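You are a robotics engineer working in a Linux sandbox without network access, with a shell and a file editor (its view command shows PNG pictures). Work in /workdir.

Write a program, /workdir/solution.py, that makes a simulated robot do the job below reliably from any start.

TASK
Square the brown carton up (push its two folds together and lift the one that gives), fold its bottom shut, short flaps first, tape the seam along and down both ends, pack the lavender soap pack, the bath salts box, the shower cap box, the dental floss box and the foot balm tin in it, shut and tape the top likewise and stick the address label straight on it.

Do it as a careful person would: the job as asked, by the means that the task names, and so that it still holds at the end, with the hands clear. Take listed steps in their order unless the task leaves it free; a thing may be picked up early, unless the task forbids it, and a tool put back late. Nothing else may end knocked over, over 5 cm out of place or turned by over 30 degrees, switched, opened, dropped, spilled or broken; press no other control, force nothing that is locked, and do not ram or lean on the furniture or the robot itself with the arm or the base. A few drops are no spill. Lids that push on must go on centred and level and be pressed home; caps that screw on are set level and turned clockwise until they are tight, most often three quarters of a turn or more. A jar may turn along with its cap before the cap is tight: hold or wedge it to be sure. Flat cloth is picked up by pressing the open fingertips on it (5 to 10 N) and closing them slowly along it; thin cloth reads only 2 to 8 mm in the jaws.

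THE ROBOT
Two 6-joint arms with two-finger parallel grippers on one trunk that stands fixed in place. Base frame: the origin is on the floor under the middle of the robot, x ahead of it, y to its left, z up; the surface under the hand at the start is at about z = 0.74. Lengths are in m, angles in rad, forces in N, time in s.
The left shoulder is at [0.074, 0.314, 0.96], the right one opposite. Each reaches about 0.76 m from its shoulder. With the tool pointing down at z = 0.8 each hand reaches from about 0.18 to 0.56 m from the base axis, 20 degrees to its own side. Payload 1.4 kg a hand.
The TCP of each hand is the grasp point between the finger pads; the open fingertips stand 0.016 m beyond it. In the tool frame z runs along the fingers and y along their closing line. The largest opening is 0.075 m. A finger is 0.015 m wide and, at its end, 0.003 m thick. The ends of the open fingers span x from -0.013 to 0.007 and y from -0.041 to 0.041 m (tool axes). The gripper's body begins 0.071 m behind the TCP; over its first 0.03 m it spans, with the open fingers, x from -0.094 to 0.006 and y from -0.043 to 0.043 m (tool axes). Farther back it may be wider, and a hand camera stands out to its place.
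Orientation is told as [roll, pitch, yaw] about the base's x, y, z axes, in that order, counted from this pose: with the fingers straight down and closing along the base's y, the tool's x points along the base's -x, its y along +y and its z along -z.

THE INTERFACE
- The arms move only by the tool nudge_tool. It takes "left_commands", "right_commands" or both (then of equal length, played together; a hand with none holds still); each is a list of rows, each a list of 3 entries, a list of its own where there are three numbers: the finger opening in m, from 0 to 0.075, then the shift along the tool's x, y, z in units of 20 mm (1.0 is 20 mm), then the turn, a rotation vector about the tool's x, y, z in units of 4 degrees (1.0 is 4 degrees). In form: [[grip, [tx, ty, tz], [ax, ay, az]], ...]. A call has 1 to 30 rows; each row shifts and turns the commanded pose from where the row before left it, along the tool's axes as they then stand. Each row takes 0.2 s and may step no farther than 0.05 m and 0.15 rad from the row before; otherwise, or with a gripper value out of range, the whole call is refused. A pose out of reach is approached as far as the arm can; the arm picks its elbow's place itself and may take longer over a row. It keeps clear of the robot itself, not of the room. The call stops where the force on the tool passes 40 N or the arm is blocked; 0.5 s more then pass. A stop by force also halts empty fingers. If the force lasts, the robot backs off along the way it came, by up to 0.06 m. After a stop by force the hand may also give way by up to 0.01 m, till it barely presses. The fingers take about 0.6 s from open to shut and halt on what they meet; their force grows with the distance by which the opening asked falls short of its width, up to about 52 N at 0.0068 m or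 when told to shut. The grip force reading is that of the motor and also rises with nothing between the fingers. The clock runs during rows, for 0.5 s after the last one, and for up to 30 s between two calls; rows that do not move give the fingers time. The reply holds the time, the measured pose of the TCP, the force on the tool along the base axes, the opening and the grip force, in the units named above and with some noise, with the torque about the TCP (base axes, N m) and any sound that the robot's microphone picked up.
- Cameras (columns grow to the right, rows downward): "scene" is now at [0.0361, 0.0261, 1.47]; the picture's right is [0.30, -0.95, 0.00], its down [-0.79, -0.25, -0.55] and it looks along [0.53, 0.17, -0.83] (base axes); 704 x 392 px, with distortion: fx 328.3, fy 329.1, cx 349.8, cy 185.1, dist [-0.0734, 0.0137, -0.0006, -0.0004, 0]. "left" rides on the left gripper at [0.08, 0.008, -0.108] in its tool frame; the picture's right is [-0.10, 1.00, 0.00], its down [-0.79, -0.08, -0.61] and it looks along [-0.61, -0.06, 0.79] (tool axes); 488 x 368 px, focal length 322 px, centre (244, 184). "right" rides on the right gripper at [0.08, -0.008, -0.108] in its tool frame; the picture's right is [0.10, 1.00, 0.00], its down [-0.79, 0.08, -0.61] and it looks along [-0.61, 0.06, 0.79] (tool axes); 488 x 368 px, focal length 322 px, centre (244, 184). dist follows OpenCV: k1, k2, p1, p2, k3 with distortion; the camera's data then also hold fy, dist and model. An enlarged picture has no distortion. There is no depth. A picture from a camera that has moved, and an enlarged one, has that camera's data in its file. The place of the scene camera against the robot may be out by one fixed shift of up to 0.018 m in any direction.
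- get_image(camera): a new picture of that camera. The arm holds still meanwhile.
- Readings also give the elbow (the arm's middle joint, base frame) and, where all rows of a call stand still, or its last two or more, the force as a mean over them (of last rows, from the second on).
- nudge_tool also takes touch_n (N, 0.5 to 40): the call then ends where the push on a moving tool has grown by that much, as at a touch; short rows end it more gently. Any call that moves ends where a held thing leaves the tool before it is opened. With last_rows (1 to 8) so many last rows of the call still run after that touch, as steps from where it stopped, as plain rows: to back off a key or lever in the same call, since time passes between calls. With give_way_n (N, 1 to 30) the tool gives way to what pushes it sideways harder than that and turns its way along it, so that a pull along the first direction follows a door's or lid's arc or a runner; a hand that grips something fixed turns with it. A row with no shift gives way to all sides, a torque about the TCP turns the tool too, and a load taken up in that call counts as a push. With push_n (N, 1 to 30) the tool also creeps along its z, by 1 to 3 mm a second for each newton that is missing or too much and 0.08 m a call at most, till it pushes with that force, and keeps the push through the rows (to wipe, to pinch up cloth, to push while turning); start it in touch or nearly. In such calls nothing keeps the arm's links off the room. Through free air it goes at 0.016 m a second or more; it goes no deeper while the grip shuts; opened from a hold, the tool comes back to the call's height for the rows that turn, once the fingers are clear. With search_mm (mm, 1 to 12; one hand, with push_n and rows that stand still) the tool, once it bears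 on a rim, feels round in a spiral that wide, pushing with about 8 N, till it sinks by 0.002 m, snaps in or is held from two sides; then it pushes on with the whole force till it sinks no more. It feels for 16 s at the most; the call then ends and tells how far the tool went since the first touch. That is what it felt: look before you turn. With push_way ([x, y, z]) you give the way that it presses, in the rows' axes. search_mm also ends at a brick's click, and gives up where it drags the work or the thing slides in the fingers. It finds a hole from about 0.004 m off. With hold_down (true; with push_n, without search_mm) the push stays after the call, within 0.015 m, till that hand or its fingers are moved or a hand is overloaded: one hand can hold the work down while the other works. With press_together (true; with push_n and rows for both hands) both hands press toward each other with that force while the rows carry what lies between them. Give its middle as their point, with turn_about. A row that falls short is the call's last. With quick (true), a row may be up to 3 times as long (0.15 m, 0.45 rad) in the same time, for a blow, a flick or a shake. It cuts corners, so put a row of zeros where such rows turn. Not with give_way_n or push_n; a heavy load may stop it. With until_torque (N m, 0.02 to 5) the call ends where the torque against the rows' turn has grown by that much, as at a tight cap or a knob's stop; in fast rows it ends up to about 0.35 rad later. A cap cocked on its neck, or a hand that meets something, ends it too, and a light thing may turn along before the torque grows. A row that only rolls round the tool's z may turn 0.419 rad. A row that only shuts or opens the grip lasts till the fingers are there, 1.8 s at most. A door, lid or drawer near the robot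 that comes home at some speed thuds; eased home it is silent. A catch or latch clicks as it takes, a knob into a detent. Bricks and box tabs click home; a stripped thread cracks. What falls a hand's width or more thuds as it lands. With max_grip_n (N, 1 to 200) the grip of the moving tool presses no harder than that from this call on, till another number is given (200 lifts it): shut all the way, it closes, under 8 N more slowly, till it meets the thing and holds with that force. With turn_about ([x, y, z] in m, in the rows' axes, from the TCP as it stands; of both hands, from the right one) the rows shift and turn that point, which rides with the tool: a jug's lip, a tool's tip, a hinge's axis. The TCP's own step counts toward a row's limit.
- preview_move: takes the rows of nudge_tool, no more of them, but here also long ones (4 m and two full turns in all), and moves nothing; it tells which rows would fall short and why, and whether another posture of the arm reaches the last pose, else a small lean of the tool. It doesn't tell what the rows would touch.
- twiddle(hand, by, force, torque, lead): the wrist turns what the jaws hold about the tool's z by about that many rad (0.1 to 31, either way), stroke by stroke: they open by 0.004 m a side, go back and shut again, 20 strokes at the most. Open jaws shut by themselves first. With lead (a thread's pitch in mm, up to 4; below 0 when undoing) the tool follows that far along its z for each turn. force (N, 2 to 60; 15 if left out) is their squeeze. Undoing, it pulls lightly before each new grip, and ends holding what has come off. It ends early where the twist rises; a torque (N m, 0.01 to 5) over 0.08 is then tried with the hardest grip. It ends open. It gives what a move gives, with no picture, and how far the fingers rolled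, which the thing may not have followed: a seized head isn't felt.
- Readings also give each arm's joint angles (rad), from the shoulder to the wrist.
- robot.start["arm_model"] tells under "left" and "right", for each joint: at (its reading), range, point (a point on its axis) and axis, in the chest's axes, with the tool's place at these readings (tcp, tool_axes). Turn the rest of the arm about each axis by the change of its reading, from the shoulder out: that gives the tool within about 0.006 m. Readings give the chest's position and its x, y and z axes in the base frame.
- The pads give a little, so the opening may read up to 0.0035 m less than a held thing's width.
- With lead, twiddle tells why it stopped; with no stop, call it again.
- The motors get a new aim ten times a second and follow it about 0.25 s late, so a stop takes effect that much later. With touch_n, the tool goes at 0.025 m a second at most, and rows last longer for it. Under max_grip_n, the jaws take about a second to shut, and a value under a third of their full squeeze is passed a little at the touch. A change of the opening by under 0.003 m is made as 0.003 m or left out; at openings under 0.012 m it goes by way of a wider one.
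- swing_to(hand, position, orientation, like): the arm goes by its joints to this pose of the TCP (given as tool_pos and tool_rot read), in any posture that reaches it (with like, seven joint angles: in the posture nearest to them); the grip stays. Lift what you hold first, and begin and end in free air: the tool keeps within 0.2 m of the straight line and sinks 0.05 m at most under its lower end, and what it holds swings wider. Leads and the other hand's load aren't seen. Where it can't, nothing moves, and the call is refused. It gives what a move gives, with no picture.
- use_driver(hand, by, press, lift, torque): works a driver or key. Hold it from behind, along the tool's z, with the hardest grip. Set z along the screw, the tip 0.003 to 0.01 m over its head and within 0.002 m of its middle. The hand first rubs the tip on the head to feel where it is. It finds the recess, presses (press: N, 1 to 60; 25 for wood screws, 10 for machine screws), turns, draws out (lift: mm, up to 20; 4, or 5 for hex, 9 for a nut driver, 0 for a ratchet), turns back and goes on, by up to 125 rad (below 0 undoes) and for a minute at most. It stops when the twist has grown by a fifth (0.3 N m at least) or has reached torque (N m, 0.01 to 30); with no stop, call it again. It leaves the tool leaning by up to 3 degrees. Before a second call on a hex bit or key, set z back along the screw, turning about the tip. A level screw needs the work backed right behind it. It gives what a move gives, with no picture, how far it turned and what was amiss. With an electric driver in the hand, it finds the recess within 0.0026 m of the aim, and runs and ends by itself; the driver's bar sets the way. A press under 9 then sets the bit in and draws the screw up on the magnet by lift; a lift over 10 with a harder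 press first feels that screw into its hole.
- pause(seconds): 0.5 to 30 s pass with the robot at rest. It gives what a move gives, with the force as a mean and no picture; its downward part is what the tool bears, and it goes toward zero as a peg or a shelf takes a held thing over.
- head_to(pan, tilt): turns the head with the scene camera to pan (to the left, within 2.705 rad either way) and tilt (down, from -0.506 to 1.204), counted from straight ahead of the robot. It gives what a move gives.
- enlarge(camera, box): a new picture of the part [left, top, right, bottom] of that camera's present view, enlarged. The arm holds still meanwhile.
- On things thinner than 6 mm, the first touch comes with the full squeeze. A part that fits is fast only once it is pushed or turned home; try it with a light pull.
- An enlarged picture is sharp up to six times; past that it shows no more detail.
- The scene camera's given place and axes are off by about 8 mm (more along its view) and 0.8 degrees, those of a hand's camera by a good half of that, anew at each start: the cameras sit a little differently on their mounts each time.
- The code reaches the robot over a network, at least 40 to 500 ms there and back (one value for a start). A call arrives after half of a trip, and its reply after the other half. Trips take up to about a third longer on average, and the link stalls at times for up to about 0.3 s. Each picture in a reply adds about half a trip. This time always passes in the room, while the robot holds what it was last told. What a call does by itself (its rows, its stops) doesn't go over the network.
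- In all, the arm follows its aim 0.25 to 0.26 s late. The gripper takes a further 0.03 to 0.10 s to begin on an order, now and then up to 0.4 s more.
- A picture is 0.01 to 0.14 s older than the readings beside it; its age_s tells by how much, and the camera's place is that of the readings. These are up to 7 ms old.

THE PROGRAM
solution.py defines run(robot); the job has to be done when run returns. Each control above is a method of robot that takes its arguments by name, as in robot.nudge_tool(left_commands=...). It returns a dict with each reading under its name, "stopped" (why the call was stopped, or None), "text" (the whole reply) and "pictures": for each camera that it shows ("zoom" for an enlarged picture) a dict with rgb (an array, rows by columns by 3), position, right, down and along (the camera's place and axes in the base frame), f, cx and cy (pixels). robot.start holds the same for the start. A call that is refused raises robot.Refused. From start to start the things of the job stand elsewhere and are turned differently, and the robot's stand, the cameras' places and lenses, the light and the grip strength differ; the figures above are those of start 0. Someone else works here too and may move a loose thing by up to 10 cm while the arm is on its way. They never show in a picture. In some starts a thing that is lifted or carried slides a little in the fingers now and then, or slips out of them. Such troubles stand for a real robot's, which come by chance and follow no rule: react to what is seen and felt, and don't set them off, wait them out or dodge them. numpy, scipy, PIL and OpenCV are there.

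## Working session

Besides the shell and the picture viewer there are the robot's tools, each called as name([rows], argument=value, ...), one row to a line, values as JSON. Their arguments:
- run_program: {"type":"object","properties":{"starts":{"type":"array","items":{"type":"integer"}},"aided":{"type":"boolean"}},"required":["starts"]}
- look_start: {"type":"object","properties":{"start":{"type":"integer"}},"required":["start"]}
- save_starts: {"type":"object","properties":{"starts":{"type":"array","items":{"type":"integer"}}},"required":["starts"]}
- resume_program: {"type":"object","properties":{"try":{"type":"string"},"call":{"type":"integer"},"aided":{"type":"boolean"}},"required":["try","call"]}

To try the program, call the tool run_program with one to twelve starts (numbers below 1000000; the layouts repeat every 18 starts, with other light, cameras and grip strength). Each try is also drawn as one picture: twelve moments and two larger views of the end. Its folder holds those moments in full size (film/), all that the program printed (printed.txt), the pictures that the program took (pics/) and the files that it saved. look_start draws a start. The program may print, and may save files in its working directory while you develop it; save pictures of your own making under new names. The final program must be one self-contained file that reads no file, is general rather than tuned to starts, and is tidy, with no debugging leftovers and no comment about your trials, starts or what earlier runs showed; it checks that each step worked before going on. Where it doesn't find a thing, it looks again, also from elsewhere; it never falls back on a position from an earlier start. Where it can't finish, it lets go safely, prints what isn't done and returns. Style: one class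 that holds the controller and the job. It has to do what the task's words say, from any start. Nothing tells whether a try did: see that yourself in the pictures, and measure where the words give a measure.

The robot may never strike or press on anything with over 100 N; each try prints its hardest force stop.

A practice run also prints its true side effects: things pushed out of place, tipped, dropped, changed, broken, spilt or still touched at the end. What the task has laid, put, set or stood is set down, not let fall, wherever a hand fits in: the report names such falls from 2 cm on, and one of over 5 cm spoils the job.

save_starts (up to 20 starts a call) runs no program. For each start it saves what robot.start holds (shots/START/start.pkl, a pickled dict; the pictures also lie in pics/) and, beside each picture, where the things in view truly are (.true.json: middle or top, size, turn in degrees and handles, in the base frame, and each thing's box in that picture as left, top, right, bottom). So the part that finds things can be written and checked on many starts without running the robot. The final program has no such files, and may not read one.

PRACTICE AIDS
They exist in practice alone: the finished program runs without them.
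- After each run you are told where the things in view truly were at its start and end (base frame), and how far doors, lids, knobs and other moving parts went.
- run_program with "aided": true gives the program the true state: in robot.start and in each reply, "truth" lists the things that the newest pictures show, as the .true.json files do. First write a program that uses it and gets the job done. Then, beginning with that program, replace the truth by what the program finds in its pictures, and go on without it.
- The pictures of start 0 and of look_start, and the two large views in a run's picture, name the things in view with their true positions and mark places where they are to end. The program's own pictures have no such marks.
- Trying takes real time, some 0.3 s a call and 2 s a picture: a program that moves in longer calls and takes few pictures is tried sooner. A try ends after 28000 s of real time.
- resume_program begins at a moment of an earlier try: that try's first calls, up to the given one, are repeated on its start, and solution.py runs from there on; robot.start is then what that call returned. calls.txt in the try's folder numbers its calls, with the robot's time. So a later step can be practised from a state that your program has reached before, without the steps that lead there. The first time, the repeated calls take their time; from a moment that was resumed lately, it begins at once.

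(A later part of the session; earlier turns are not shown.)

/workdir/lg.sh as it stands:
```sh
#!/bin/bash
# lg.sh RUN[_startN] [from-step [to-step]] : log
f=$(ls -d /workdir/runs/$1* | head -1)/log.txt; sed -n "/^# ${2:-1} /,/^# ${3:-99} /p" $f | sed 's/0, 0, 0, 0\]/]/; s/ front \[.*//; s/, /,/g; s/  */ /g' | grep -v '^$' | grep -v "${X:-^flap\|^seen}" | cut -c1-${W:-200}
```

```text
truly, at the start (base frame, m): lavender soap pack middle [0.359, 0.228, 0.754], turned 113.0 degrees; brown carton inside top [0.49, 0.038, 0.818], turned -108.0 degrees; bath salts box middle [0.518, 0.205, 0.759], turned 156.0 degrees; shower cap box middle [0.473, 0.339, 0.751], turned -20.0 degrees; dental floss box middle [0.552, 0.435, 0.75], turned 173.0 degrees; foot balm tin middle [0.433, 0.469, 0.752], turned 113.0 degrees; brown carton back bottom flap middle [0.401, -0.091, 0.751], turned to 0.0 degrees (shut 90.0, open 0.0); brown carton front bottom flap middle [0.447, 0.051, 0.742], turned to 0.0 degrees (shut 90.0, open 0.0); brown carton back wall middle [0.486, -0.119, 0.751], turned to 178.0 degrees (shut 90.0, open 0.0); brown carton left bottom flap middle [0.462, 0.084, 0.748], turned to 0.0 degrees (shut 90.0, open 0.0); brown carton left wall middle [0.543, 0.057, 0.748], turned to 2.0 degrees (shut 90.0, open 0.0); wall lamp plug middle [0.598, 0.612, 1.122], turned -90.0 degrees; brown carton back top flap middle [0.57, -0.146, 0.751], turned to 0.0 degrees (shut 90.0, open 0.0); brown carton front top flap middle [0.616, -0.004, 0.742], turned to 0.0 degrees (shut 90.0, open 0.0); blue tape gun middle [0.476, -0.358, 0.769], turned 10.0 degrees; brown carton left top flap middle [0.624, 0.031, 0.748], turned to 0.0 degrees (shut 90.0, open 0.0)
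truly, at the end (base frame, m): brown carton middle [0.409, -0.138, 0.792], turned 137.0 degrees; address label middle [0.442, -0.1, 0.845], turned -134.0 degrees; blue tape gun middle [0.471, -0.359, 0.769], turned 11.0 degrees; brown carton front top flap middle [0.435, -0.11, 0.843], turned to 90.2 degrees (shut 90.0, open 0.0); wall lamp plug middle [0.598, 0.612, 1.122], turned -90.0 degrees; brown carton left top flap middle [0.516, -0.133, 0.839], turned to 90.0 degrees (shut 90.0, open 0.0); brown carton left wall middle [0.544, -0.159, 0.792], turned to 90.8 degrees (shut 90.0, open 0.0); brown carton front bottom flap middle [0.435, -0.11, 0.742], turned to 90.0 degrees (shut 90.0, open 0.0); brown carton right top flap middle [0.409, -0.032, 0.839], turned to 90.0 degrees (shut 90.0, open 0.0)
truly, parts that move: brown carton back bottom flap turns from 90 (shut) to 0 (open) degrees: 0 at the start, -85.1 to 90.4 on the way, 90 at the end; brown carton front bottom flap turns from 90 (shut) to 0 (open) degrees: 0 at the start, -11 to 90.4 on the way, 90 at the end; brown carton back wall turns from 90 (shut) to 0 (open) degrees: 178 at the start, 45 to 178 on the way, 89.2 at the end; brown carton left bottom flap turns from 90 (shut) to 0 (open) degrees: 0 at the start, -0.1 to 156.2 on the way, 89.7 at the end; brown carton left wall turns from 90 (shut) to 0 (open) degrees: 2 at the start, 2 to 135 on the way, 90.8 at the end; brown carton back top flap turns from 90 (shut) to 0 (open) degrees: 0 at the start, -0.4 to 90.3 on the way, 90.3 at the end; brown carton front top flap turns from 90 (shut) to 0 (open) degrees: 0 at the start, -1.9 to 90.3 on the way, 90.2 at the end; brown carton left top flap turns from 90 (shut) to 0 (open) degrees: 0 at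 the start, -20 to 134 on the way, 90 at the end
? step 10 the shower cap box is not between the fingers pack:2590 take:2134 check_grip:2148
The carton is packed, taped and labelled.

start 74: the program ran to its end; ended at 1634 s after 758 calls; force stops 0; side effects: none; picture: runs/120_start74/film.png
truly, at the start (base frame, m): brown carton middle [0.298, 0.084, 0.742], turned -95.0 degrees; lavender soap pack middle [0.351, 0.502, 0.754], turned 3.0 degrees; brown carton inside top [0.253, 0.088, 0.818], turned -95.0 degrees; bath salts box middle [0.31, 0.286, 0.759], turned -138.0 degrees; shower cap box middle [0.334, 0.407, 0.751], turned -97.0 degrees; dental floss box middle [0.434, 0.345, 0.75], turned 90.0 degrees; foot balm tin middle [0.254, 0.429, 0.752], turned 131.0 degrees; brown carton back wall middle [0.286, -0.065, 0.751], turned to 178.0 degrees (shut 90.0, open 0.0); brown carton left wall middle [0.3, 0.119, 0.748], turned to 2.0 degrees (shut 90.0, open 0.0); brown carton front bottom flap middle [0.209, 0.092, 0.742], turned to 0.0 degrees (shut 90.0, open 0.0); brown carton back bottom flap middle [0.197, -0.058, 0.751], turned to 0.0 degrees (shut 90.0, open 0.0); brown carton left bottom flap middle [0.216, 0.126, 0.748], turned to 0.0 degrees (shut 90.0, open 0.0); brown carton front top flap middle [0.386, 0.077, 0.742], turned to 0.0 degrees (shut 90.0, open 0.0); brown carton back top flap middle [0.374, -0.072, 0.751], turned to 0.0 degrees (shut 90.0, open 0.0); brown carton left top flap middle [0.385, 0.113, 0.748], turned to 0.0 degrees (shut 90.0, open 0.0); blue tape gun middle [0.399, -0.349, 0.769], turned 28.0 degrees
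truly, at the end (base frame, m): brown carton middle [0.5, -0.05, 0.792], turned 167.0 degrees; brown carton inside top [0.517, 0.024, 0.748], turned 167.0 degrees; bath salts box middle [0.57, 0.02, 0.766], turned -13.0 degrees; address label middle [0.514, -0.004, 0.845], turned -102.0 degrees; blue tape gun middle [0.395, -0.348, 0.769], turned 28.0 degrees; wall lamp plug middle [0.498, 0.662, 1.122], turned -90.0 degrees; wall lamp cord middle [0.495, 0.596, 1.343]
truly, parts that move: brown carton back wall turns from 90 (shut) to 0 (open) degrees: 178 at the start, 45 to 178 on the way, 90.3 at the end; brown carton left wall turns from 90 (shut) to 0 (open) degrees: 2 at the start, 2 to 135 on the way, 89.7 at the end; brown carton front bottom flap turns from 90 (shut) to 0 (open) degrees: 0 at the start, -9.5 to 90.4 on the way, 90 at the end; brown carton back bottom flap turns from 90 (shut) to 0 (open) degrees: 0 at the start, -84.9 to 90.4 on the way, 90 at the end; brown carton left bottom flap turns from 90 (shut) to 0 (open) degrees: 0 at the start, -0.1 to 148.4 on the way, 89.7 at the end; brown carton front top flap turns from 90 (shut) to 0 (open) degrees: 0 at the start, -2.7 to 90.3 on the way, 90.2 at the end; brown carton back top flap turns from 90 (shut) to 0 (open) degrees: 0 at the start, -2 to 90.3 on the way, 90.2 at the end; brown carton left top flap turns from 90 (shut) to 0 (open) degrees: 0 at the start, -21.4 to 134.2 on the way, 89.9 at the end
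? step 0 the table is nowhere to be seen look_round:1154
The carton is packed, taped and labelled.

start 79: the program ran to its end; ended at 1440 s after 632 calls; force stops 0; side effects: none; picture: runs/120_start79/film.png
truly, at the start (base frame, m): brown carton middle [0.426, 0.039, 0.742], turned -92.0 degrees; lavender soap pack middle [0.353, 0.226, 0.754], turned 92.0 degrees; brown carton inside top [0.381, 0.041, 0.818], turned -92.0 degrees; bath salts box middle [0.33, 0.336, 0.759], turned 92.0 degrees; shower cap box middle [0.433, 0.288, 0.751], turned -112.0 degrees; dental floss box middle [0.385, 0.445, 0.75], turned 28.0 degrees; foot balm tin middle [0.248, 0.269, 0.752], turned 164.0 degrees; address label middle [0.635, -0.202, 0.815], turned -69.0 degrees; blue tape gun middle [0.433, -0.408, 0.769], turned -7.0 degrees; brown carton left bottom flap middle [0.342, 0.078, 0.748], turned to 0.0 degrees (shut 90.0, open 0.0); brown carton right bottom flap middle [0.333, -0.142, 0.744], turned to -0.0 degrees (shut 90.0, open 0.0); brown carton left wall middle [0.427, 0.074, 0.748], turned to 2.0 degrees (shut 90.0, open 0.0); brown carton front bottom flap middle [0.337, 0.043, 0.742], turned to 0.0 degrees (shut 90.0, open 0.0); brown carton right wall middle [0.418, -0.146, 0.744], turned to 2.0 degrees (shut 90.0, open 0.0); brown carton back bottom flap middle [0.331, -0.107, 0.751], turned to 0.0 degrees (shut 90.0, open 0.0); brown carton back wall middle [0.419, -0.111, 0.751], turned to 178.0 degrees (shut 90.0, open 0.0)
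truly, at the end (base frame, m): brown carton middle [0.37, -0.218, 0.792], turned 123.0 degrees; shower cap box middle [0.511, -0.211, 0.758], turned 122.0 degrees; foot balm tin middle [0.469, -0.153, 0.756], turned -121.0 degrees; address label middle [0.635, -0.202, 0.815], turned -69.0 degrees; brown carton front top flap middle [0.396, -0.202, 0.866], turned to 52.9 degrees (shut 90.0, open 0.0); wall lamp plug middle [0.498, 0.612, 1.122], turned -90.0 degrees; brown carton left top flap middle [0.476, -0.239, 0.841], turned to 87.8 degrees (shut 90.0, open 0.0); brown carton left wall middle [0.497, -0.271, 0.792], turned to 90.7 degrees (shut 90.0, open 0.0); brown carton right top flap middle [0.394, -0.116, 0.841], turned to 87.8 degrees (shut 90.0, open 0.0); brown carton back top flap middle [0.475, -0.153, 0.866], turned to 52.8 degrees (shut 90.0, open 0.0); brown carton right wall middle [0.374, -0.084, 0.792], turned to 90.7 degrees (shut 90.0, open 0.0); wall lamp cord middle [0.495, 0.546, 1.343]; brown carton back wall middle [0.5, -0.136, 0.792], turned to 89.3 degrees (shut 90.0, open 0.0); blue tape gun middle [0.622, -0.518, 0.767], turned -165.0 degrees
truly, parts that move: brown carton left bottom flap turns from 90 (shut) to 0 (open) degrees: 0 at the start, 0 to 151.3 on the way, 89.7 at the end; brown carton right bottom flap turns from 90 (shut) to 0 (open) degrees: -0 at the start, -0 to 150.7 on the way, 89.8 at the end; brown carton left wall turns from 90 (shut) to 0 (open) degrees: 2 at the start, 2 to 135 on the way, 90.7 at the end; brown carton front bottom flap turns from 90 (shut) to 0 (open) degrees: 0 at the start, -9.5 to 90.4 on the way, 90 at the end; brown carton right wall turns from 90 (shut) to 0 (open) degrees: 2 at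 the start, 2 to 135 on the way, 90.7 at the end; brown carton back bottom flap turns from 90 (shut) to 0 (open) degrees: 0 at the start, -79.9 to 90.3 on the way, 90 at the end; brown carton back wall turns from 90 (shut) to 0 (open) degrees: 178 at the start, 45 to 178 on the way, 89.3 at the end; brown carton back top flap turns from 90 (shut) to 0 (open) degrees: 0 at the start, -1.8 to 90.3 on the way, 52.8 at the end
? step 16 the arm was stopped: stopped in row 30 (right hand): the held thing left the tool; the commanded pose is now the measured one tape:2386 line_up:2288 travel:973 play:789
?still gun False 1
? step 16 the gun has been moved tape:2383 take:2129
? step 16 the right hand cannot reach that far tape:2375 move_gun:2177 take:2127 travel:956
? step 16 the right hand cannot reach that far tape:2375 move_gun:2177 take:2127 travel:956

start 81: the program ran to its end; ended at 1783 s after 772 calls; force stops 0; side effects: none; picture: runs/120_start81/film.png
truly, at the start (base frame, m): brown carton middle [0.39, -0.009, 0.742], turned -94.0 degrees; lavender soap pack middle [0.247, 0.201, 0.754], turned -23.0 degrees; brown carton inside top [0.345, -0.005, 0.818], turned -94.0 degrees; bath salts box middle [0.32, 0.286, 0.759], turned 7.0 degrees; shower cap box middle [0.41, 0.227, 0.751], turned -90.0 degrees; dental floss box middle [0.445, 0.325, 0.75], turned 57.0 degrees; foot balm tin middle [0.326, 0.407, 0.752], turned 90.0 degrees; address label middle [0.591, -0.138, 0.815], turned -92.0 degrees; brown carton back bottom flap middle [0.291, -0.152, 0.751], turned to 0.0 degrees (shut 90.0, open 0.0); brown carton back wall middle [0.379, -0.158, 0.751], turned to 178.0 degrees (shut 90.0, open 0.0); brown carton front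 bottom flap middle [0.301, -0.002, 0.742], turned to 0.0 degrees (shut 90.0, open 0.0); brown carton left bottom flap middle [0.308, 0.032, 0.748], turned to 0.0 degrees (shut 90.0, open 0.0); brown carton left wall middle [0.392, 0.027, 0.748], turned to 2.0 degrees (shut 90.0, open 0.0); brown carton back top flap middle [0.468, -0.164, 0.751], turned to 0.0 degrees (shut 90.0, open 0.0); brown carton front top flap middle [0.478, -0.015, 0.742], turned to 0.0 degrees (shut 90.0, open 0.0); brown carton left top flap middle [0.477, 0.021, 0.748], turned to 0.0 degrees (shut 90.0, open 0.0)
truly, at the end (base frame, m): brown carton middle [0.28, 0.055, 0.792], turned 117.0 degrees; address label middle [0.376, 0.106, 0.845], turned 26.0 degrees; blue tape gun middle [0.415, -0.419, 0.769], turned -16.0 degrees; wall lamp plug middle [0.498, 0.612, 1.122], turned -90.0 degrees; brown carton right wall middle [0.298, 0.189, 0.792], turned to 90.6 degrees (shut 90.0, open 0.0); brown carton right top flap middle [0.315, 0.155, 0.839], turned to 90.0 degrees (shut 90.0, open 0.0); brown carton back top flap middle [0.384, 0.106, 0.843], turned to 90.3 degrees (shut 90.0, open 0.0); brown carton front top flap middle [0.314, 0.073, 0.843], turned to 90.2 degrees (shut 90.0, open 0.0); brown carton back wall middle [0.418, 0.124, 0.792], turned to 89.4 degrees (shut 90.0, open 0.0); wall lamp cord middle [0.495, 0.546, 1.343]
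truly, parts that move: brown carton back bottom flap turns from 90 (shut) to 0 (open) degrees: 0 at the start, -84.8 to 90.5 on the way, 90 at the end; brown carton back wall turns from 90 (shut) to 0 (open) degrees: 178 at the start, 45 to 178 on the way, 89.4 at the end; brown carton front bottom flap turns from 90 (shut) to 0 (open) degrees: 0 at the start, -10.8 to 90.4 on the way, 90 at the end; brown carton left bottom flap turns from 90 (shut) to 0 (open) degrees: 0 at the start, 0 to 153.2 on the way, 89.7 at the end; brown carton left wall turns from 90 (shut) to 0 (open) degrees: 2 at the start, 2 to 135 on the way, 90.6 at the end; brown carton back top flap turns from 90 (shut) to 0 (open) degrees: 0 at the start, -1.7 to 90.3 on the way, 90.3 at the end; brown carton front top flap turns from 90 (shut) to 0 (open) degrees: 0 at the start, -2.9 to 90.3 on the way, 90.2 at the end; brown carton left top flap turns from 90 (shut) to 0 (open) degrees: 0 at the start, -33.1 to 134.1 on the way, 90 at the end
?said right hand out of reach, approached as far as the arm can: row 10 (row 10: the arm would meet the other arm; s stand_on_end:2055 turn_over:2116
? step 8 the lavender soap pack is not between the fingers pack:2590 take:2134 check_grip:2148
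The carton is packed, taped and labelled.

start 69: the program ran to its end; ended at 854 s after 373 calls; force stops 0; side effects: none; picture: runs/120_start69/film.png
truly, at the start (base frame, m): lavender soap pack middle [0.405, 0.323, 0.754], turned 75.0 degrees; brown carton inside top [0.468, 0.061, 0.818], turned -107.0 degrees; bath salts box middle [0.492, 0.264, 0.759], turned -71.0 degrees; shower cap box middle [0.582, 0.262, 0.751], turned -70.0 degrees; dental floss box middle [0.609, 0.453, 0.75], turned 93.0 degrees; foot balm tin middle [0.516, 0.367, 0.752], turned -170.0 degrees; address label middle [0.768, -0.033, 0.815], turned -59.0 degrees; brown carton back bottom flap middle [0.383, -0.07, 0.751], turned to 0.0 degrees (shut 90.0, open 0.0); brown carton front bottom flap middle [0.426, 0.074, 0.742], turned to 0.0 degrees (shut 90.0, open 0.0); brown carton left bottom flap middle [0.439, 0.107, 0.748], turned to 0.0 degrees (shut 90.0, open 0.0); brown carton back wall middle [0.468, -0.095, 0.751], turned to 178.0 degrees (shut 90.0, open 0.0); brown carton left wall middle [0.521, 0.082, 0.748], turned to 2.0 degrees (shut 90.0, open 0.0); brown carton back top flap middle [0.553, -0.12, 0.751], turned to 0.0 degrees (shut 90.0, open 0.0); brown carton front top flap middle [0.596, 0.024, 0.742], turned to 0.0 degrees (shut 90.0, open 0.0); brown carton left top flap middle [0.602, 0.058, 0.748], turned to 0.0 degrees (shut 90.0, open 0.0); wall lamp plug middle [0.648, 0.662, 1.122], turned -90.0 degrees
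truly, at the end (base frame, m): brown carton middle [0.532, 0.025, 0.866], turned 173.0 degrees; lavender soap pack middle [0.405, 0.323, 0.754], turned 75.0 degrees; brown carton inside top [0.523, -0.051, 0.911], turned 173.0 degrees; bath salts box middle [0.492, 0.264, 0.759], turned -71.0 degrees; shower cap box middle [0.582, 0.262, 0.751], turned -70.0 degrees; dental floss box middle [0.609, 0.453, 0.75], turned 93.0 degrees; foot balm tin middle [0.516, 0.367, 0.752], turned -170.0 degrees; address label middle [0.768, -0.033, 0.815], turned -59.0 degrees; blue tape gun middle [0.445, -0.361, 0.769], turned 46.0 degrees; brown carton back wall middle [0.508, -0.127, 0.866], turned to 92.5 degrees (shut 90.0, open 0.0)
truly, parts that move: brown carton back bottom flap turns from 90 (shut) to 0 (open) degrees: 0 at the start, -83.7 to 90.4 on the way, 90.4 at the end; brown carton front bottom flap turns from 90 (shut) to 0 (open) degrees: 0 at the start, -5.6 to 90.4 on the way, 90.3 at the end; brown carton left bottom flap turns from 90 (shut) to 0 (open) degrees: 0 at the start, -2.2 to 153.2 on the way, 92.3 at the end; brown carton back wall turns from 90 (shut) to 0 (open) degrees: 178 at the start, 45 to 178 on the way, 92.5 at the end; brown carton left wall turns from 90 (shut) to 0 (open) degrees: 2 at the start, 2 to 135 on the way, 87.5 at the end; brown carton back top flap turns from 90 (shut) to 0 (open) degrees: 0 at the start, -0.4 to 4.3 on the way, 1.6 at the end; brown carton front top flap turns from 90 (shut) to 0 (open) degrees: 0 at the start, -0.4 to 2 on the way, -0.4 at the end; brown carton left top flap turns from 90 (shut) to 0 (open) degrees: 0 at the start, -1 to 0 on the way, -0.9 at the end
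? step 7 the flap is not between the fingers turn_over:2116 stand_on_end:2063 check_flap:1885
? step 7 the flap is not between the fingers turn_over:2116 stand_on_end:2063 check_flap:1885
? step 7 the flap is not between the fingers turn_over:2116 stand_on_end:2063 check_flap:1885
? step 7 there is no room to turn the carton over turn_over:2116 stand_on_end:2048 demand:888

start 70: the program ran to its end; ended at 1533 s after 703 calls; force stops 0; side effects: none; picture: runs/120_start70/film.png
truly, at the start (base frame, m): brown carton middle [0.504, -0.092, 0.742], turned -99.0 degrees; lavender soap pack middle [0.321, 0.158, 0.754], turned -161.0 degrees; brown carton inside top [0.459, -0.085, 0.818], turned -99.0 degrees; bath salts box middle [0.437, 0.117, 0.759], turned -154.0 degrees; shower cap box middle [0.336, 0.249, 0.751], turned -40.0 degrees; dental floss box middle [0.452, 0.203, 0.75], turned 165.0 degrees; foot balm tin middle [0.389, 0.339, 0.752], turned 112.0 degrees; address label middle [0.7, -0.255, 0.815], turned -90.0 degrees; brown carton front bottom flap middle [0.416, -0.078, 0.742], turned to 0.0 degrees (shut 90.0, open 0.0); brown carton back bottom flap middle [0.393, -0.227, 0.751], turned to 0.0 degrees (shut 90.0, open 0.0); brown carton left bottom flap middle [0.425, -0.044, 0.748], turned to 0.0 degrees (shut 90.0, open 0.0); brown carton back wall middle [0.481, -0.24, 0.751], turned to 178.0 degrees (shut 90.0, open 0.0); brown carton left wall middle [0.509, -0.057, 0.748], turned to 2.0 degrees (shut 90.0, open 0.0); brown carton front top flap middle [0.591, -0.105, 0.742], turned to 0.0 degrees (shut 90.0, open 0.0); brown carton left top flap middle [0.593, -0.07, 0.748], turned to 0.0 degrees (shut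 90.0, open 0.0); brown carton back top flap middle [0.569, -0.253, 0.751], turned to 0.0 degrees (shut 90.0, open 0.0)
truly, at the end (base frame, m): brown carton middle [0.388, -0.221, 0.792], turned 132.0 degrees; address label middle [0.424, -0.183, 0.845], turned -137.0 degrees; blue tape gun middle [0.437, -0.441, 0.769], turned -12.0 degrees; brown carton front top flap middle [0.416, -0.196, 0.843], turned to 90.2 degrees (shut 90.0, open 0.0); wall lamp plug middle [0.548, 0.512, 1.122], turned -90.0 degrees; brown carton left top flap middle [0.495, -0.225, 0.839], turned to 90.0 degrees (shut 90.0, open 0.0); brown carton right top flap middle [0.396, -0.116, 0.839], turned to 90.0 degrees (shut 90.0, open 0.0); brown carton left wall middle [0.521, -0.253, 0.792], turned to 90.5 degrees (shut 90.0, open 0.0); brown carton front bottom flap middle [0.416, -0.196, 0.742], turned to 90.0 degrees (shut 90.0, open 0.0); brown carton back top flap middle [0.475, -0.145, 0.843], turned to 90.3 degrees (shut 90.0, open 0.0); brown carton right wall middle [0.371, -0.087, 0.792], turned to 90.5 degrees (shut 90.0, open 0.0); brown carton back wall middle [0.503, -0.119, 0.792], turned to 89.5 degrees (shut 90.0, open 0.0)
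truly, parts that move: brown carton front bottom flap turns from 90 (shut) to 0 (open) degrees: 0 at the start, -9.6 to 90.4 on the way, 90 at the end; brown carton back bottom flap turns from 90 (shut) to 0 (open) degrees: 0 at the start, -84.2 to 90.4 on the way, 90 at the end; brown carton left bottom flap turns from 90 (shut) to 0 (open) degrees: 0 at the start, -0.8 to 151 on the way, 89.7 at the end; brown carton back wall turns from 90 (shut) to 0 (open) degrees: 178 at the start, 45 to 178 on the way, 89.5 at the end; brown carton left wall turns from 90 (shut) to 0 (open) degrees: 2 at the start, 2 to 135 on the way, 90.5 at the end; brown carton front top flap turns from 90 (shut) to 0 (open) degrees: 0 at the start, -3.2 to 90.3 on the way, 90.2 at the end; brown carton left top flap turns from 90 (shut) to 0 (open) degrees: 0 at the start, -20 to 134.4 on the way, 90 at the end; brown carton back top flap turns from 90 (shut) to 0 (open) degrees: 0 at the start, -1.9 to 90.3 on the way, 90.3 at the end
The carton is packed, taped and labelled.

start 77: the program ran to its end; ended at 1509 s after 735 calls; force stops 0; side effects: none; picture: runs/120_start77/film.png
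truly, at the start (base frame, m): lavender soap pack middle [0.336, 0.112, 0.754], turned -93.0 degrees; brown carton inside top [0.309, -0.075, 0.818], turned -93.0 degrees; bath salts box middle [0.435, 0.38, 0.759], turned 28.0 degrees; shower cap box middle [0.503, 0.182, 0.751], turned -86.0 degrees; dental floss box middle [0.486, 0.281, 0.75], turned 60.0 degrees; foot balm tin middle [0.368, 0.215, 0.752], turned -22.0 degrees; address label middle [0.694, -0.202, 0.815], turned -69.0 degrees; brown carton left wall middle [0.355, -0.043, 0.748], turned to 2.0 degrees (shut 90.0, open 0.0); brown carton front bottom flap middle [0.265, -0.073, 0.742], turned to 0.0 degrees (shut 90.0, open 0.0); brown carton back wall middle [0.345, -0.228, 0.751], turned to 178.0 degrees (shut 90.0, open 0.0); brown carton left bottom flap middle [0.27, -0.038, 0.748], turned to 0.0 degrees (shut 90.0, open 0.0); brown carton back bottom flap middle [0.257, -0.223, 0.751], turned to 0.0 degrees (shut 90.0, open 0.0); brown carton front top flap middle [0.442, -0.083, 0.742], turned to 0.0 degrees (shut 90.0, open 0.0); brown carton left top flap middle [0.44, -0.047, 0.748], turned to 0.0 degrees (shut 90.0, open 0.0); brown carton back top flap middle [0.434, -0.232, 0.751], turned to 0.0 degrees (shut 90.0, open 0.0); wall lamp plug middle [0.548, 0.512, 1.122], turned -90.0 degrees
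truly, at the end (base frame, m): brown carton middle [0.39, -0.223, 0.792], turned 129.0 degrees; address label middle [0.428, -0.184, 0.845], turned -139.0 degrees; brown carton front top flap middle [0.42, -0.199, 0.843], turned to 90.3 degrees (shut 90.0, open 0.0); wall lamp plug middle [0.548, 0.512, 1.122], turned -90.0 degrees; brown carton left top flap middle [0.497, -0.232, 0.839], turned to 90.0 degrees (shut 90.0, open 0.0); brown carton left wall middle [0.521, -0.262, 0.792], turned to 90.5 degrees (shut 90.0, open 0.0); blue tape gun middle [0.511, -0.472, 0.769], turned -10.0 degrees; brown carton right top flap middle [0.404, -0.118, 0.839], turned to 90.0 degrees (shut 90.0, open 0.0); brown carton back top flap middle [0.481, -0.152, 0.843], turned to 90.3 degrees (shut 90.0, open 0.0); brown carton front bottom flap middle [0.42, -0.199, 0.742], turned to 90.0 degrees (shut 90.0, open 0.0); brown carton right wall middle [0.38, -0.088, 0.792], turned to 90.5 degrees (shut 90.0, open 0.0); brown carton back wall middle [0.511, -0.128, 0.792], turned to 89.5 degrees (shut 90.0, open 0.0); wall lamp cord middle [0.545, 0.446, 1.343]
truly, parts that move: brown carton left wall turns from 90 (shut) to 0 (open) degrees: 2 at the start, 2 to 135 on the way, 90.5 at the end; brown carton front bottom flap turns from 90 (shut) to 0 (open) degrees: 0 at the start, -12.9 to 90.4 on the way, 90 at the end; brown carton back wall turns from 90 (shut) to 0 (open) degrees: 178 at the start, 45 to 178 on the way, 89.5 at the end; brown carton left bottom flap turns from 90 (shut) to 0 (open) degrees: 0 at the start, -0.6 to 155.1 on the way, 89.7 at the end; brown carton back bottom flap turns from 90 (shut) to 0 (open) degrees: 0 at the start, -79.5 to 90.4 on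 the way, 90 at the end; brown carton front top flap turns from 90 (shut) to 0 (open) degrees: 0 at the start, -2.5 to 90.4 on the way, 90.3 at the end; brown carton left top flap turns from 90 (shut) to 0 (open) degrees: 0 at the start, -18.5 to 134.3 on the way, 90 at the end; brown carton back top flap turns from 90 (shut) to 0 (open) degrees: 0 at the start, -0.9 to 90.4 on the way, 90.3 at the end
The carton is packed, taped and labelled.

start 82: the program ran to its end; ended at 1512 s after 725 calls; force stops 0; side effects: none; picture: runs/120_start82/film.png
truly, at the start (base frame, m): brown carton middle [0.374, -0.124, 0.742], turned -95.0 degrees; lavender soap pack middle [0.397, 0.047, 0.754], turned 100.0 degrees; brown carton inside top [0.33, -0.12, 0.818], turned -95.0 degrees; bath salts box middle [0.299, 0.207, 0.759], turned -24.0 degrees; shower cap box middle [0.487, 0.109, 0.751], turned -96.0 degrees; dental floss box middle [0.452, 0.25, 0.75], turned 20.0 degrees; foot balm tin middle [0.406, 0.15, 0.752], turned 100.0 degrees; address label middle [0.603, -0.29, 0.815], turned -91.0 degrees; brown carton left bottom flap middle [0.293, -0.081, 0.748], turned to 0.0 degrees (shut 90.0, open 0.0); brown carton front bottom flap middle [0.286, -0.115, 0.742], turned to 0.0 degrees (shut 90.0, open 0.0); brown carton left wall middle [0.377, -0.089, 0.748], turned to 2.0 degrees (shut 90.0, open 0.0); brown carton back bottom flap middle [0.271, -0.265, 0.751], turned to 0.0 degrees (shut 90.0, open 0.0); brown carton back wall middle [0.36, -0.273, 0.751], turned to 178.0 degrees (shut 90.0, open 0.0); brown carton left top flap middle [0.462, -0.097, 0.748], turned to 0.0 degrees (shut 90.0, open 0.0); brown carton front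 top flap middle [0.462, -0.132, 0.742], turned to 0.0 degrees (shut 90.0, open 0.0); brown carton back top flap middle [0.448, -0.282, 0.751], turned to 0.0 degrees (shut 90.0, open 0.0)
truly, at the end (base frame, m): brown carton middle [0.412, -0.167, 0.792], turned 147.0 degrees; address label middle [0.435, -0.136, 0.845], turned -123.0 degrees; blue tape gun middle [0.464, -0.507, 0.769], turned 25.0 degrees; brown carton front top flap middle [0.433, -0.135, 0.843], turned to 90.2 degrees (shut 90.0, open 0.0); brown carton left top flap middle [0.516, -0.143, 0.839], turned to 90.0 degrees (shut 90.0, open 0.0); brown carton right top flap middle [0.393, -0.062, 0.839], turned to 90.0 degrees (shut 90.0, open 0.0)
truly, parts that move: brown carton left bottom flap turns from 90 (shut) to 0 (open) degrees: 0 at the start, -3.1 to 154.1 on the way, 89.7 at the end; brown carton front bottom flap turns from 90 (shut) to 0 (open) degrees: 0 at the start, -12.6 to 90.4 on the way, 90 at the end; brown carton left wall turns from 90 (shut) to 0 (open) degrees: 2 at the start, 2 to 135 on the way, 90.3 at the end; brown carton back bottom flap turns from 90 (shut) to 0 (open) degrees: 0 at the start, -87.6 to 90.4 on the way, 90 at the end; brown carton back wall turns from 90 (shut) to 0 (open) degrees: 178 at the start, 45 to 178 on the way, 89.7 at the end; brown carton left top flap turns from 90 (shut) to 0 (open) degrees: 0 at the start, -18.6 to 134.4 on the way, 90 at the end; brown carton front top flap turns from 90 (shut) to 0 (open) degrees: 0 at the start, -3.5 to 90.3 on the way, 90.2 at the end; brown carton back top flap turns from 90 (shut) to 0 (open) degrees: 0 at the start, -2.2 to 90.3 on the way, 90.3 at the end
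The carton is packed, taped and labelled.

start 75: the program ran to its end; ended at 1708 s after 755 calls; force stops 0; side effects: none; picture: runs/120_start75/film.png
truly, at the start (base frame, m): brown carton middle [0.379, 0.023, 0.742], turned -77.0 degrees; lavender soap pack middle [0.339, 0.287, 0.754], turned -87.0 degrees; brown carton inside top [0.336, 0.013, 0.818], turned -77.0 degrees; bath salts box middle [0.438, 0.247, 0.759], turned -167.0 degrees; shower cap box middle [0.44, 0.381, 0.751], turned 96.0 degrees; dental floss box middle [0.333, 0.392, 0.75], turned -95.0 degrees; foot balm tin middle [0.546, 0.271, 0.752], turned 167.0 degrees; address label middle [0.731, -0.111, 0.815], turned -102.0 degrees; brown carton front bottom flap middle [0.292, 0.003, 0.742], turned to 0.0 degrees (shut 90.0, open 0.0); brown carton left bottom flap middle [0.288, 0.038, 0.748], turned to 0.0 degrees (shut 90.0, open 0.0); brown carton back bottom flap middle [0.325, -0.143, 0.751], turned to 0.0 degrees (shut 90.0, open 0.0); brown carton left wall middle [0.371, 0.057, 0.748], turned to 2.0 degrees (shut 90.0, open 0.0); brown carton back wall middle [0.412, -0.124, 0.751], turned to 178.0 degrees (shut 90.0, open 0.0); brown carton left top flap middle [0.454, 0.076, 0.748], turned to 0.0 degrees (shut 90.0, open 0.0); brown carton front top flap middle [0.466, 0.042, 0.742], turned to 0.0 degrees (shut 90.0, open 0.0); brown carton back top flap middle [0.499, -0.104, 0.751], turned to 0.0 degrees (shut 90.0, open 0.0)
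truly, at the end (base frame, m): brown carton middle [0.406, 0.03, 0.792], turned 141.0 degrees; address label middle [0.438, 0.069, 0.845], turned -128.0 degrees; brown carton right wall middle [0.368, 0.159, 0.792], turned to 90.6 degrees (shut 90.0, open 0.0); brown carton right top flap middle [0.397, 0.135, 0.839], turned to 90.0 degrees (shut 90.0, open 0.0); wall lamp plug middle [0.598, 0.612, 1.122], turned -90.0 degrees; blue tape gun middle [0.554, -0.366, 0.769], turned -10.0 degrees; brown carton back top flap middle [0.48, 0.119, 0.843], turned to 90.3 degrees (shut 90.0, open 0.0); brown carton back wall middle [0.504, 0.149, 0.792], turned to 89.4 degrees (shut 90.0, open 0.0); brown carton front top flap middle [0.43, 0.06, 0.843], turned to 90.2 degrees (shut 90.0, open 0.0)
truly, parts that move: brown carton front bottom flap turns from 90 (shut) to 0 (open) degrees: 0 at the start, -13.3 to 90.4 on the way, 90 at the end; brown carton left bottom flap turns from 90 (shut) to 0 (open) degrees: 0 at the start, 0 to 153.2 on the way, 89.7 at the end; brown carton back bottom flap turns from 90 (shut) to 0 (open) degrees: 0 at the start, -82.4 to 90.4 on the way, 90 at the end; brown carton left wall turns from 90 (shut) to 0 (open) degrees: 2 at the start, 2 to 135 on the way, 90.6 at the end; brown carton back wall turns from 90 (shut) to 0 (open) degrees: 178 at the start, 45 to 178 on the way, 89.4 at the end; brown carton left top flap turns from 90 (shut) to 0 (open) degrees: 0 at the start, -21.2 to 134.1 on the way, 90 at the end; brown carton front top flap turns from 90 (shut) to 0 (open) degrees: 0 at the start, -3.1 to 90.3 on the way, 90.2 at the end; brown carton back top flap turns from 90 (shut) to 0 (open) degrees: 0 at the start, -2.3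 to 90.3 on the way, 90.3 at the end
? step 8 the lavender soap pack is not between the fingers pack:2590 take:2134 check_grip:2148
The carton is packed, taped and labelled.
```

```bash
cd /workdir
W=190 X='^!ripple' ./lg.sh 120_start80 2>/dev/null | awk '/^# 2/,0' | sed 's/, /,/g' | sed -n 18,62p
```

```text
!survey [467,-119,746] [-80,2] [0,0,0,0,] [95]
!pinch [-10] [1,20,37,45]
!slide [ 0.45 -0.12 -9.95 -0. 0. -0.15 -0.03 -16.94 0. 1.53 0.13 0. 76.23 1. 54.59] [11]
found carton s [469,-124,-89] [-4,-8,0] 8
!survey [469,-122,746] [-90,2] [0,0,0,0,] [95]
!pinch [-10] [1,28,43,51]
!survey [469,-122,746] [-90,2] [0,0,0,0,] [96]
!pinch [22] [1,16,41,49]
MOVED brown carton [3,-1,4,-1,2] travel:973 raise_flap:1500 square_up:1651
!glance right [1,-3,4] [-1,0,-2,0] [22,87]
pinch l[-542,254,221]F[0,-1,0]w0.0 r[96,-6,105]F[1,18,-4]w67.5 C[476,-45,748]y-92t4 
roll l[-542,253,221]F[0,-1,0]w0.0 r[97,18,88]F[1,16,-1]w67.2 BBF=-40 C[476,-45,746]y-92t2 
!survey [468,-125,746] [-92,2] [-1,0,-2,0,] [95]
up l[-537,253,240]F[0,-1,0]w0.0 r[302,254,208]F[0,0,0]w75.0 BBF=-16.9 C[474,-44,742]y-91t0 
!plan [-81,68,362,-5,428,-59] [1,1] [-8,46,25,-142,61,77,-36,-46,14,9] [14]
flap l[-537,254,240]F[0,-1,0]w0.0 r[159,50,84]F[0,3,1]w2.8 BBF=-36.2 C[477,-44,755]y-90t5 
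bent l[-537,254,240]F[0,-1,0]w0.0 r[158,50,71]F[1,7,-2]w2.8 BBF=-77.8 C[463,-42,747]y-89t3 
MOVED shower cap box [1,6,0,2,0] square_up:1668
!survey [363,-4,859] [-143,2] [0,0,-40,0,] [95,86]
tilt l[17,-12,155]F[0,0,0]w45.4 r[155,41,92]F[1,-1,-1]w2.5 BBF=-40.3 C[424,50,859]y-142t63 LW=3.3 RW=3.3 
!grip right [-80,-1,21] [-1,-13]
flap l[-8,-5,98]F[0,0,-1]w2.5 r[155,41,91]F[1,-1,-1]w2.5 BBF=-40.4 C[425,49,859]y-142t63 LW=3 RW=3 
139 l[132,-66,91]F[-2,-4,-2]w2.5 r[25,61,108]F[3,4,3]w2.5 BBF=-27.8 C[418,28,871]y139t78 LW=135 RW=135 
94 l[72,-95,106]F[2,-2,2]w2.5 r[74,84,111]F[-2,0,1]w2.5 BBF=-17.8 C[476,18,868]y146t88 FBF=-9.5 FTF=5.5 
!survey [433,-51,866] [142,92] [0,-1,-33,0,] [100]
!survey [433,-50,866] [142,92] [0,0,-33,0,] [100]
seen l[433,-259,133]F[0,0,-1]w39.5 r[-83,403,133]F[0,0,-1]w39.5 BBF=-33 C[482,20,866]y143t90 
# 3 folding the short flaps of the bottom t=311 cpu=28
!here [52.525 20.006 52. 27.748] [-214]
!there [ 0.428 -0.07 86.663 53.366 23.52 55.229 21.99 ] [11]
!drag 38 [8,8] right 2 [ 0. -1. 63.] [430,-78,8527] [428,-70,267] [1]
!glance right [-1,-1,0] [] [4,100]
flap l[433,-258,133]F[0,0,-1]w39.5 r[-3,105,89]F[-1,-1,-1]w2.5 BBF=-34.2 C[482,19,866]y143t90 
!survey [439,-67,866] [-113,83] [-1,-1,-31,0,] [98]
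!survey [439,-67,866] [-113,83] [-1,-2,-30,0,] [97]
seen l[-373,-367,133]F[0,0,-1]w39.5 r[399,-37,134]F[0,0,0]w23.5 BBF=-34.3 C[376,-24,866]y-112t90 RW=83 
!here [52. 12.322 64.557 17.749] [-74]
!there [ 0.439 -0.072 -97.006 52.768 22.802 58.383 22.751] [12]
!drag 25 [7,8] left 0 [ 0. -1. 50.29] [406,-87,7469] [439,-72,-97] [0]
!glance left [-2,-2,-1] [0,0,-2,0] [13,89]
flap l[-10,-77,96]F[0,0,0]w2.5 r[399,-37,134]F[0,0,-1]w23.5 BBF=-34.3 C[375,-24,866]y-112t90 LW=82.9 RW=82.9 
!survey [402,-90,866] [-91,83] [-1,0,-29,0,] [97]
!survey [402,-90,866] [-91,83] [-1,0,-28,-1,] [97]
seen l[-507,-162,133]F[0,0,-1]w23.5 r[332,-149,133]F[0,0,-1]w23.5 BBF=-34.3 C[329,-75,866]y-90t90 RW=83.1 
!here [59.946 16.049 52. 20.364] [4]
```

```bash
cd /workdir && W=190 X='^!ripple\|^\[ ' ./lg.sh 120_start69 2>/dev/null | awk '/^# 6/,0' | sed 's/, /,/g' | tail -48
```

```text
!here [ 90.75 85.134 0.05 80.834 34.17 28.425 -0.058 37.158 -0.036 -55.077 54.747 84.35 ] [13]
!canturn [6]
found gun r [466,-341,49] [22,15,2] 21
!glance left [1,-3,-1] [-2,0,-2,0] [13,92]
!survey [502,-55,866] [145,88] [90,94,90,92,] [100]
shut l[73,3,46]F[4,0,19]w34.7 r[-147,292,-42]F[0,0,-1]w21.9 C[547,-14,866]y143t90 
!open [(19666,10),(7806,0)]
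!survey [502,-56,866] [145,88] [90,94,90,92,] [95]
seen l[483,-240,134]F[0,0,-1]w40.3 r[-3,442,133]F[0,0,0]w59.8 C[545,-17,866]y143t90 
!taped [24,26,24,26,24,25,26,26,26,25,25,24,25,26,25,25,25,25,25,25,26]
!tail [24,21,21,21,22,21,10,10,10,10,10,10,11,10,10,10]
# 7 turning the carton over t=665 cpu=97
!end [6] right 2 1 [ 0.03 49.07 0.47 -0.11 -59.34 -0.06 -0.34 -24.65 0.45 0.1 -15.21]
!hold [ -0.03 -0.06 -47.76 27.09 120.99] [13]
!glance right [3,-3,-3] [0,0,1,-1] [15,100]
MOVED brown carton [3,0,-2,5,-1] stand_on_end:2055 turn_over:2116
flap l[-20,53,-56]F[0,0,-12]w39.6 r[-103,72,101]F[-5,-1,-1]w0.0 C[550,-16,866]y147t90 
flap l[-481,-241,-135]F[0,0,-1]w40.3 r[-136,78,95]F[-1,0,0]w12.0 C[550,-15,866]y147t90 
? step 7 the flap is not between the fingers turn_over:2116 stand_on_end:2063 check_flap:1885
!survey [511,-58,866] [-31,92] [2,0,1,0,90,90,90,90] [95]
!survey [511,-58,866] [-31,92] [2,0,1,0,90,90,90,90] [95]
seen l[-472,-273,-135]F[0,0,0]w62.1 r[-39,445,-134]F[0,0,0]w34.0 C[550,-15,866]y147t90 
!end [6] right 2 1 [ 0.03 49.06 0.47 -0.1 -57.03 -0.03 -0.79 -16.63 0.49 0.01 -51.25]
!hold [ -0.05 -0.06 -62.1 32.43 118.24] [13]
~ [-1,1,-3,3,-1,-1]!glance right [-1,-3,0] [0,0,2,0] [12,100]
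MOVED brown carton [3,8,2,7,0] stand_on_end:2055 turn_over:2116
MOVED brown carton [-3,6,-1,3,0] stand_on_end:2057 turn_over:2116
flap l[-42,50,-59]F[0,0,-12]w39.6 r[-93,78,99]F[-1,0,0]w0.0 BTF=3.4 C[550,-2,866]y157t90 
flap l[-471,-274,-134]F[0,0,1]w40.3 r[-135,76,94]F[0,0,0]w12.0 C[550,0,866]y158t90 
? step 7 the flap is not between the fingers turn_over:2116 stand_on_end:2063 check_flap:1885
!cmdgap [196,181,8] let_go 2732
!survey [523,-50,866] [-21,92] [2,0,1,-1,90,90,90,90] [94]
!survey [523,-50,866] [-21,92] [2,0,1,-1,90,90,90,90] [94]
seen l[-422,-342,-134]F[0,0,1]w62.1 r[-125,443,-132]F[0,0,1]w34.0 C[550,0,866]y158t90 
!end [6] right 2 1 [ 0.03 49.07 0.48 -0.07 -52.79 -0.04 -0.24 -13.03 0.46 0.04 -43.05]
!hold [ -0.04 -0.05 -73.69 37.25 128.49] [13]
!glance right [-1,-3,0] [0,0,2,0] [9,100]
MOVED brown carton [-2,9,4,7,0] stand_on_end:2055 turn_over:2116
MOVED brown carton [-14,18,-5,9,0] stand_on_end:2057 turn_over:2116
flap l[-42,47,-58]F[0,-1,-13]w39.6 r[-86,84,96]F[2,1,2]w0.0 BTF=4.3 C[534,25,866]y173t90 
flap l[-422,-341,-134]F[0,0,0]w40.3 r[-135,74,92]F[-1,0,0]w12.0 C[532,25,866]y173t90 
? step 7 the flap is not between the fingers turn_over:2116 stand_on_end:2063 check_flap:1885
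!cmdgap [237,181,4] let_go 2732
!survey [524,-30,866] [-5,92] [3,0,3,-2,90,90,90,90] [94]
!survey [524,-30,866] [-5,92] [3,0,3,-2,90,90,90,90] [94]
seen l[-311,-425,-134]F[0,0,0]w62.1 r[-243,411,-134]F[0,0,-1]w34.0 C[532,25,866]y173t90 
!end [-1000] left 0 0 0
? step 7 there is no room to turn the carton over turn_over:2116 stand_on_end:2048 demand:888
```

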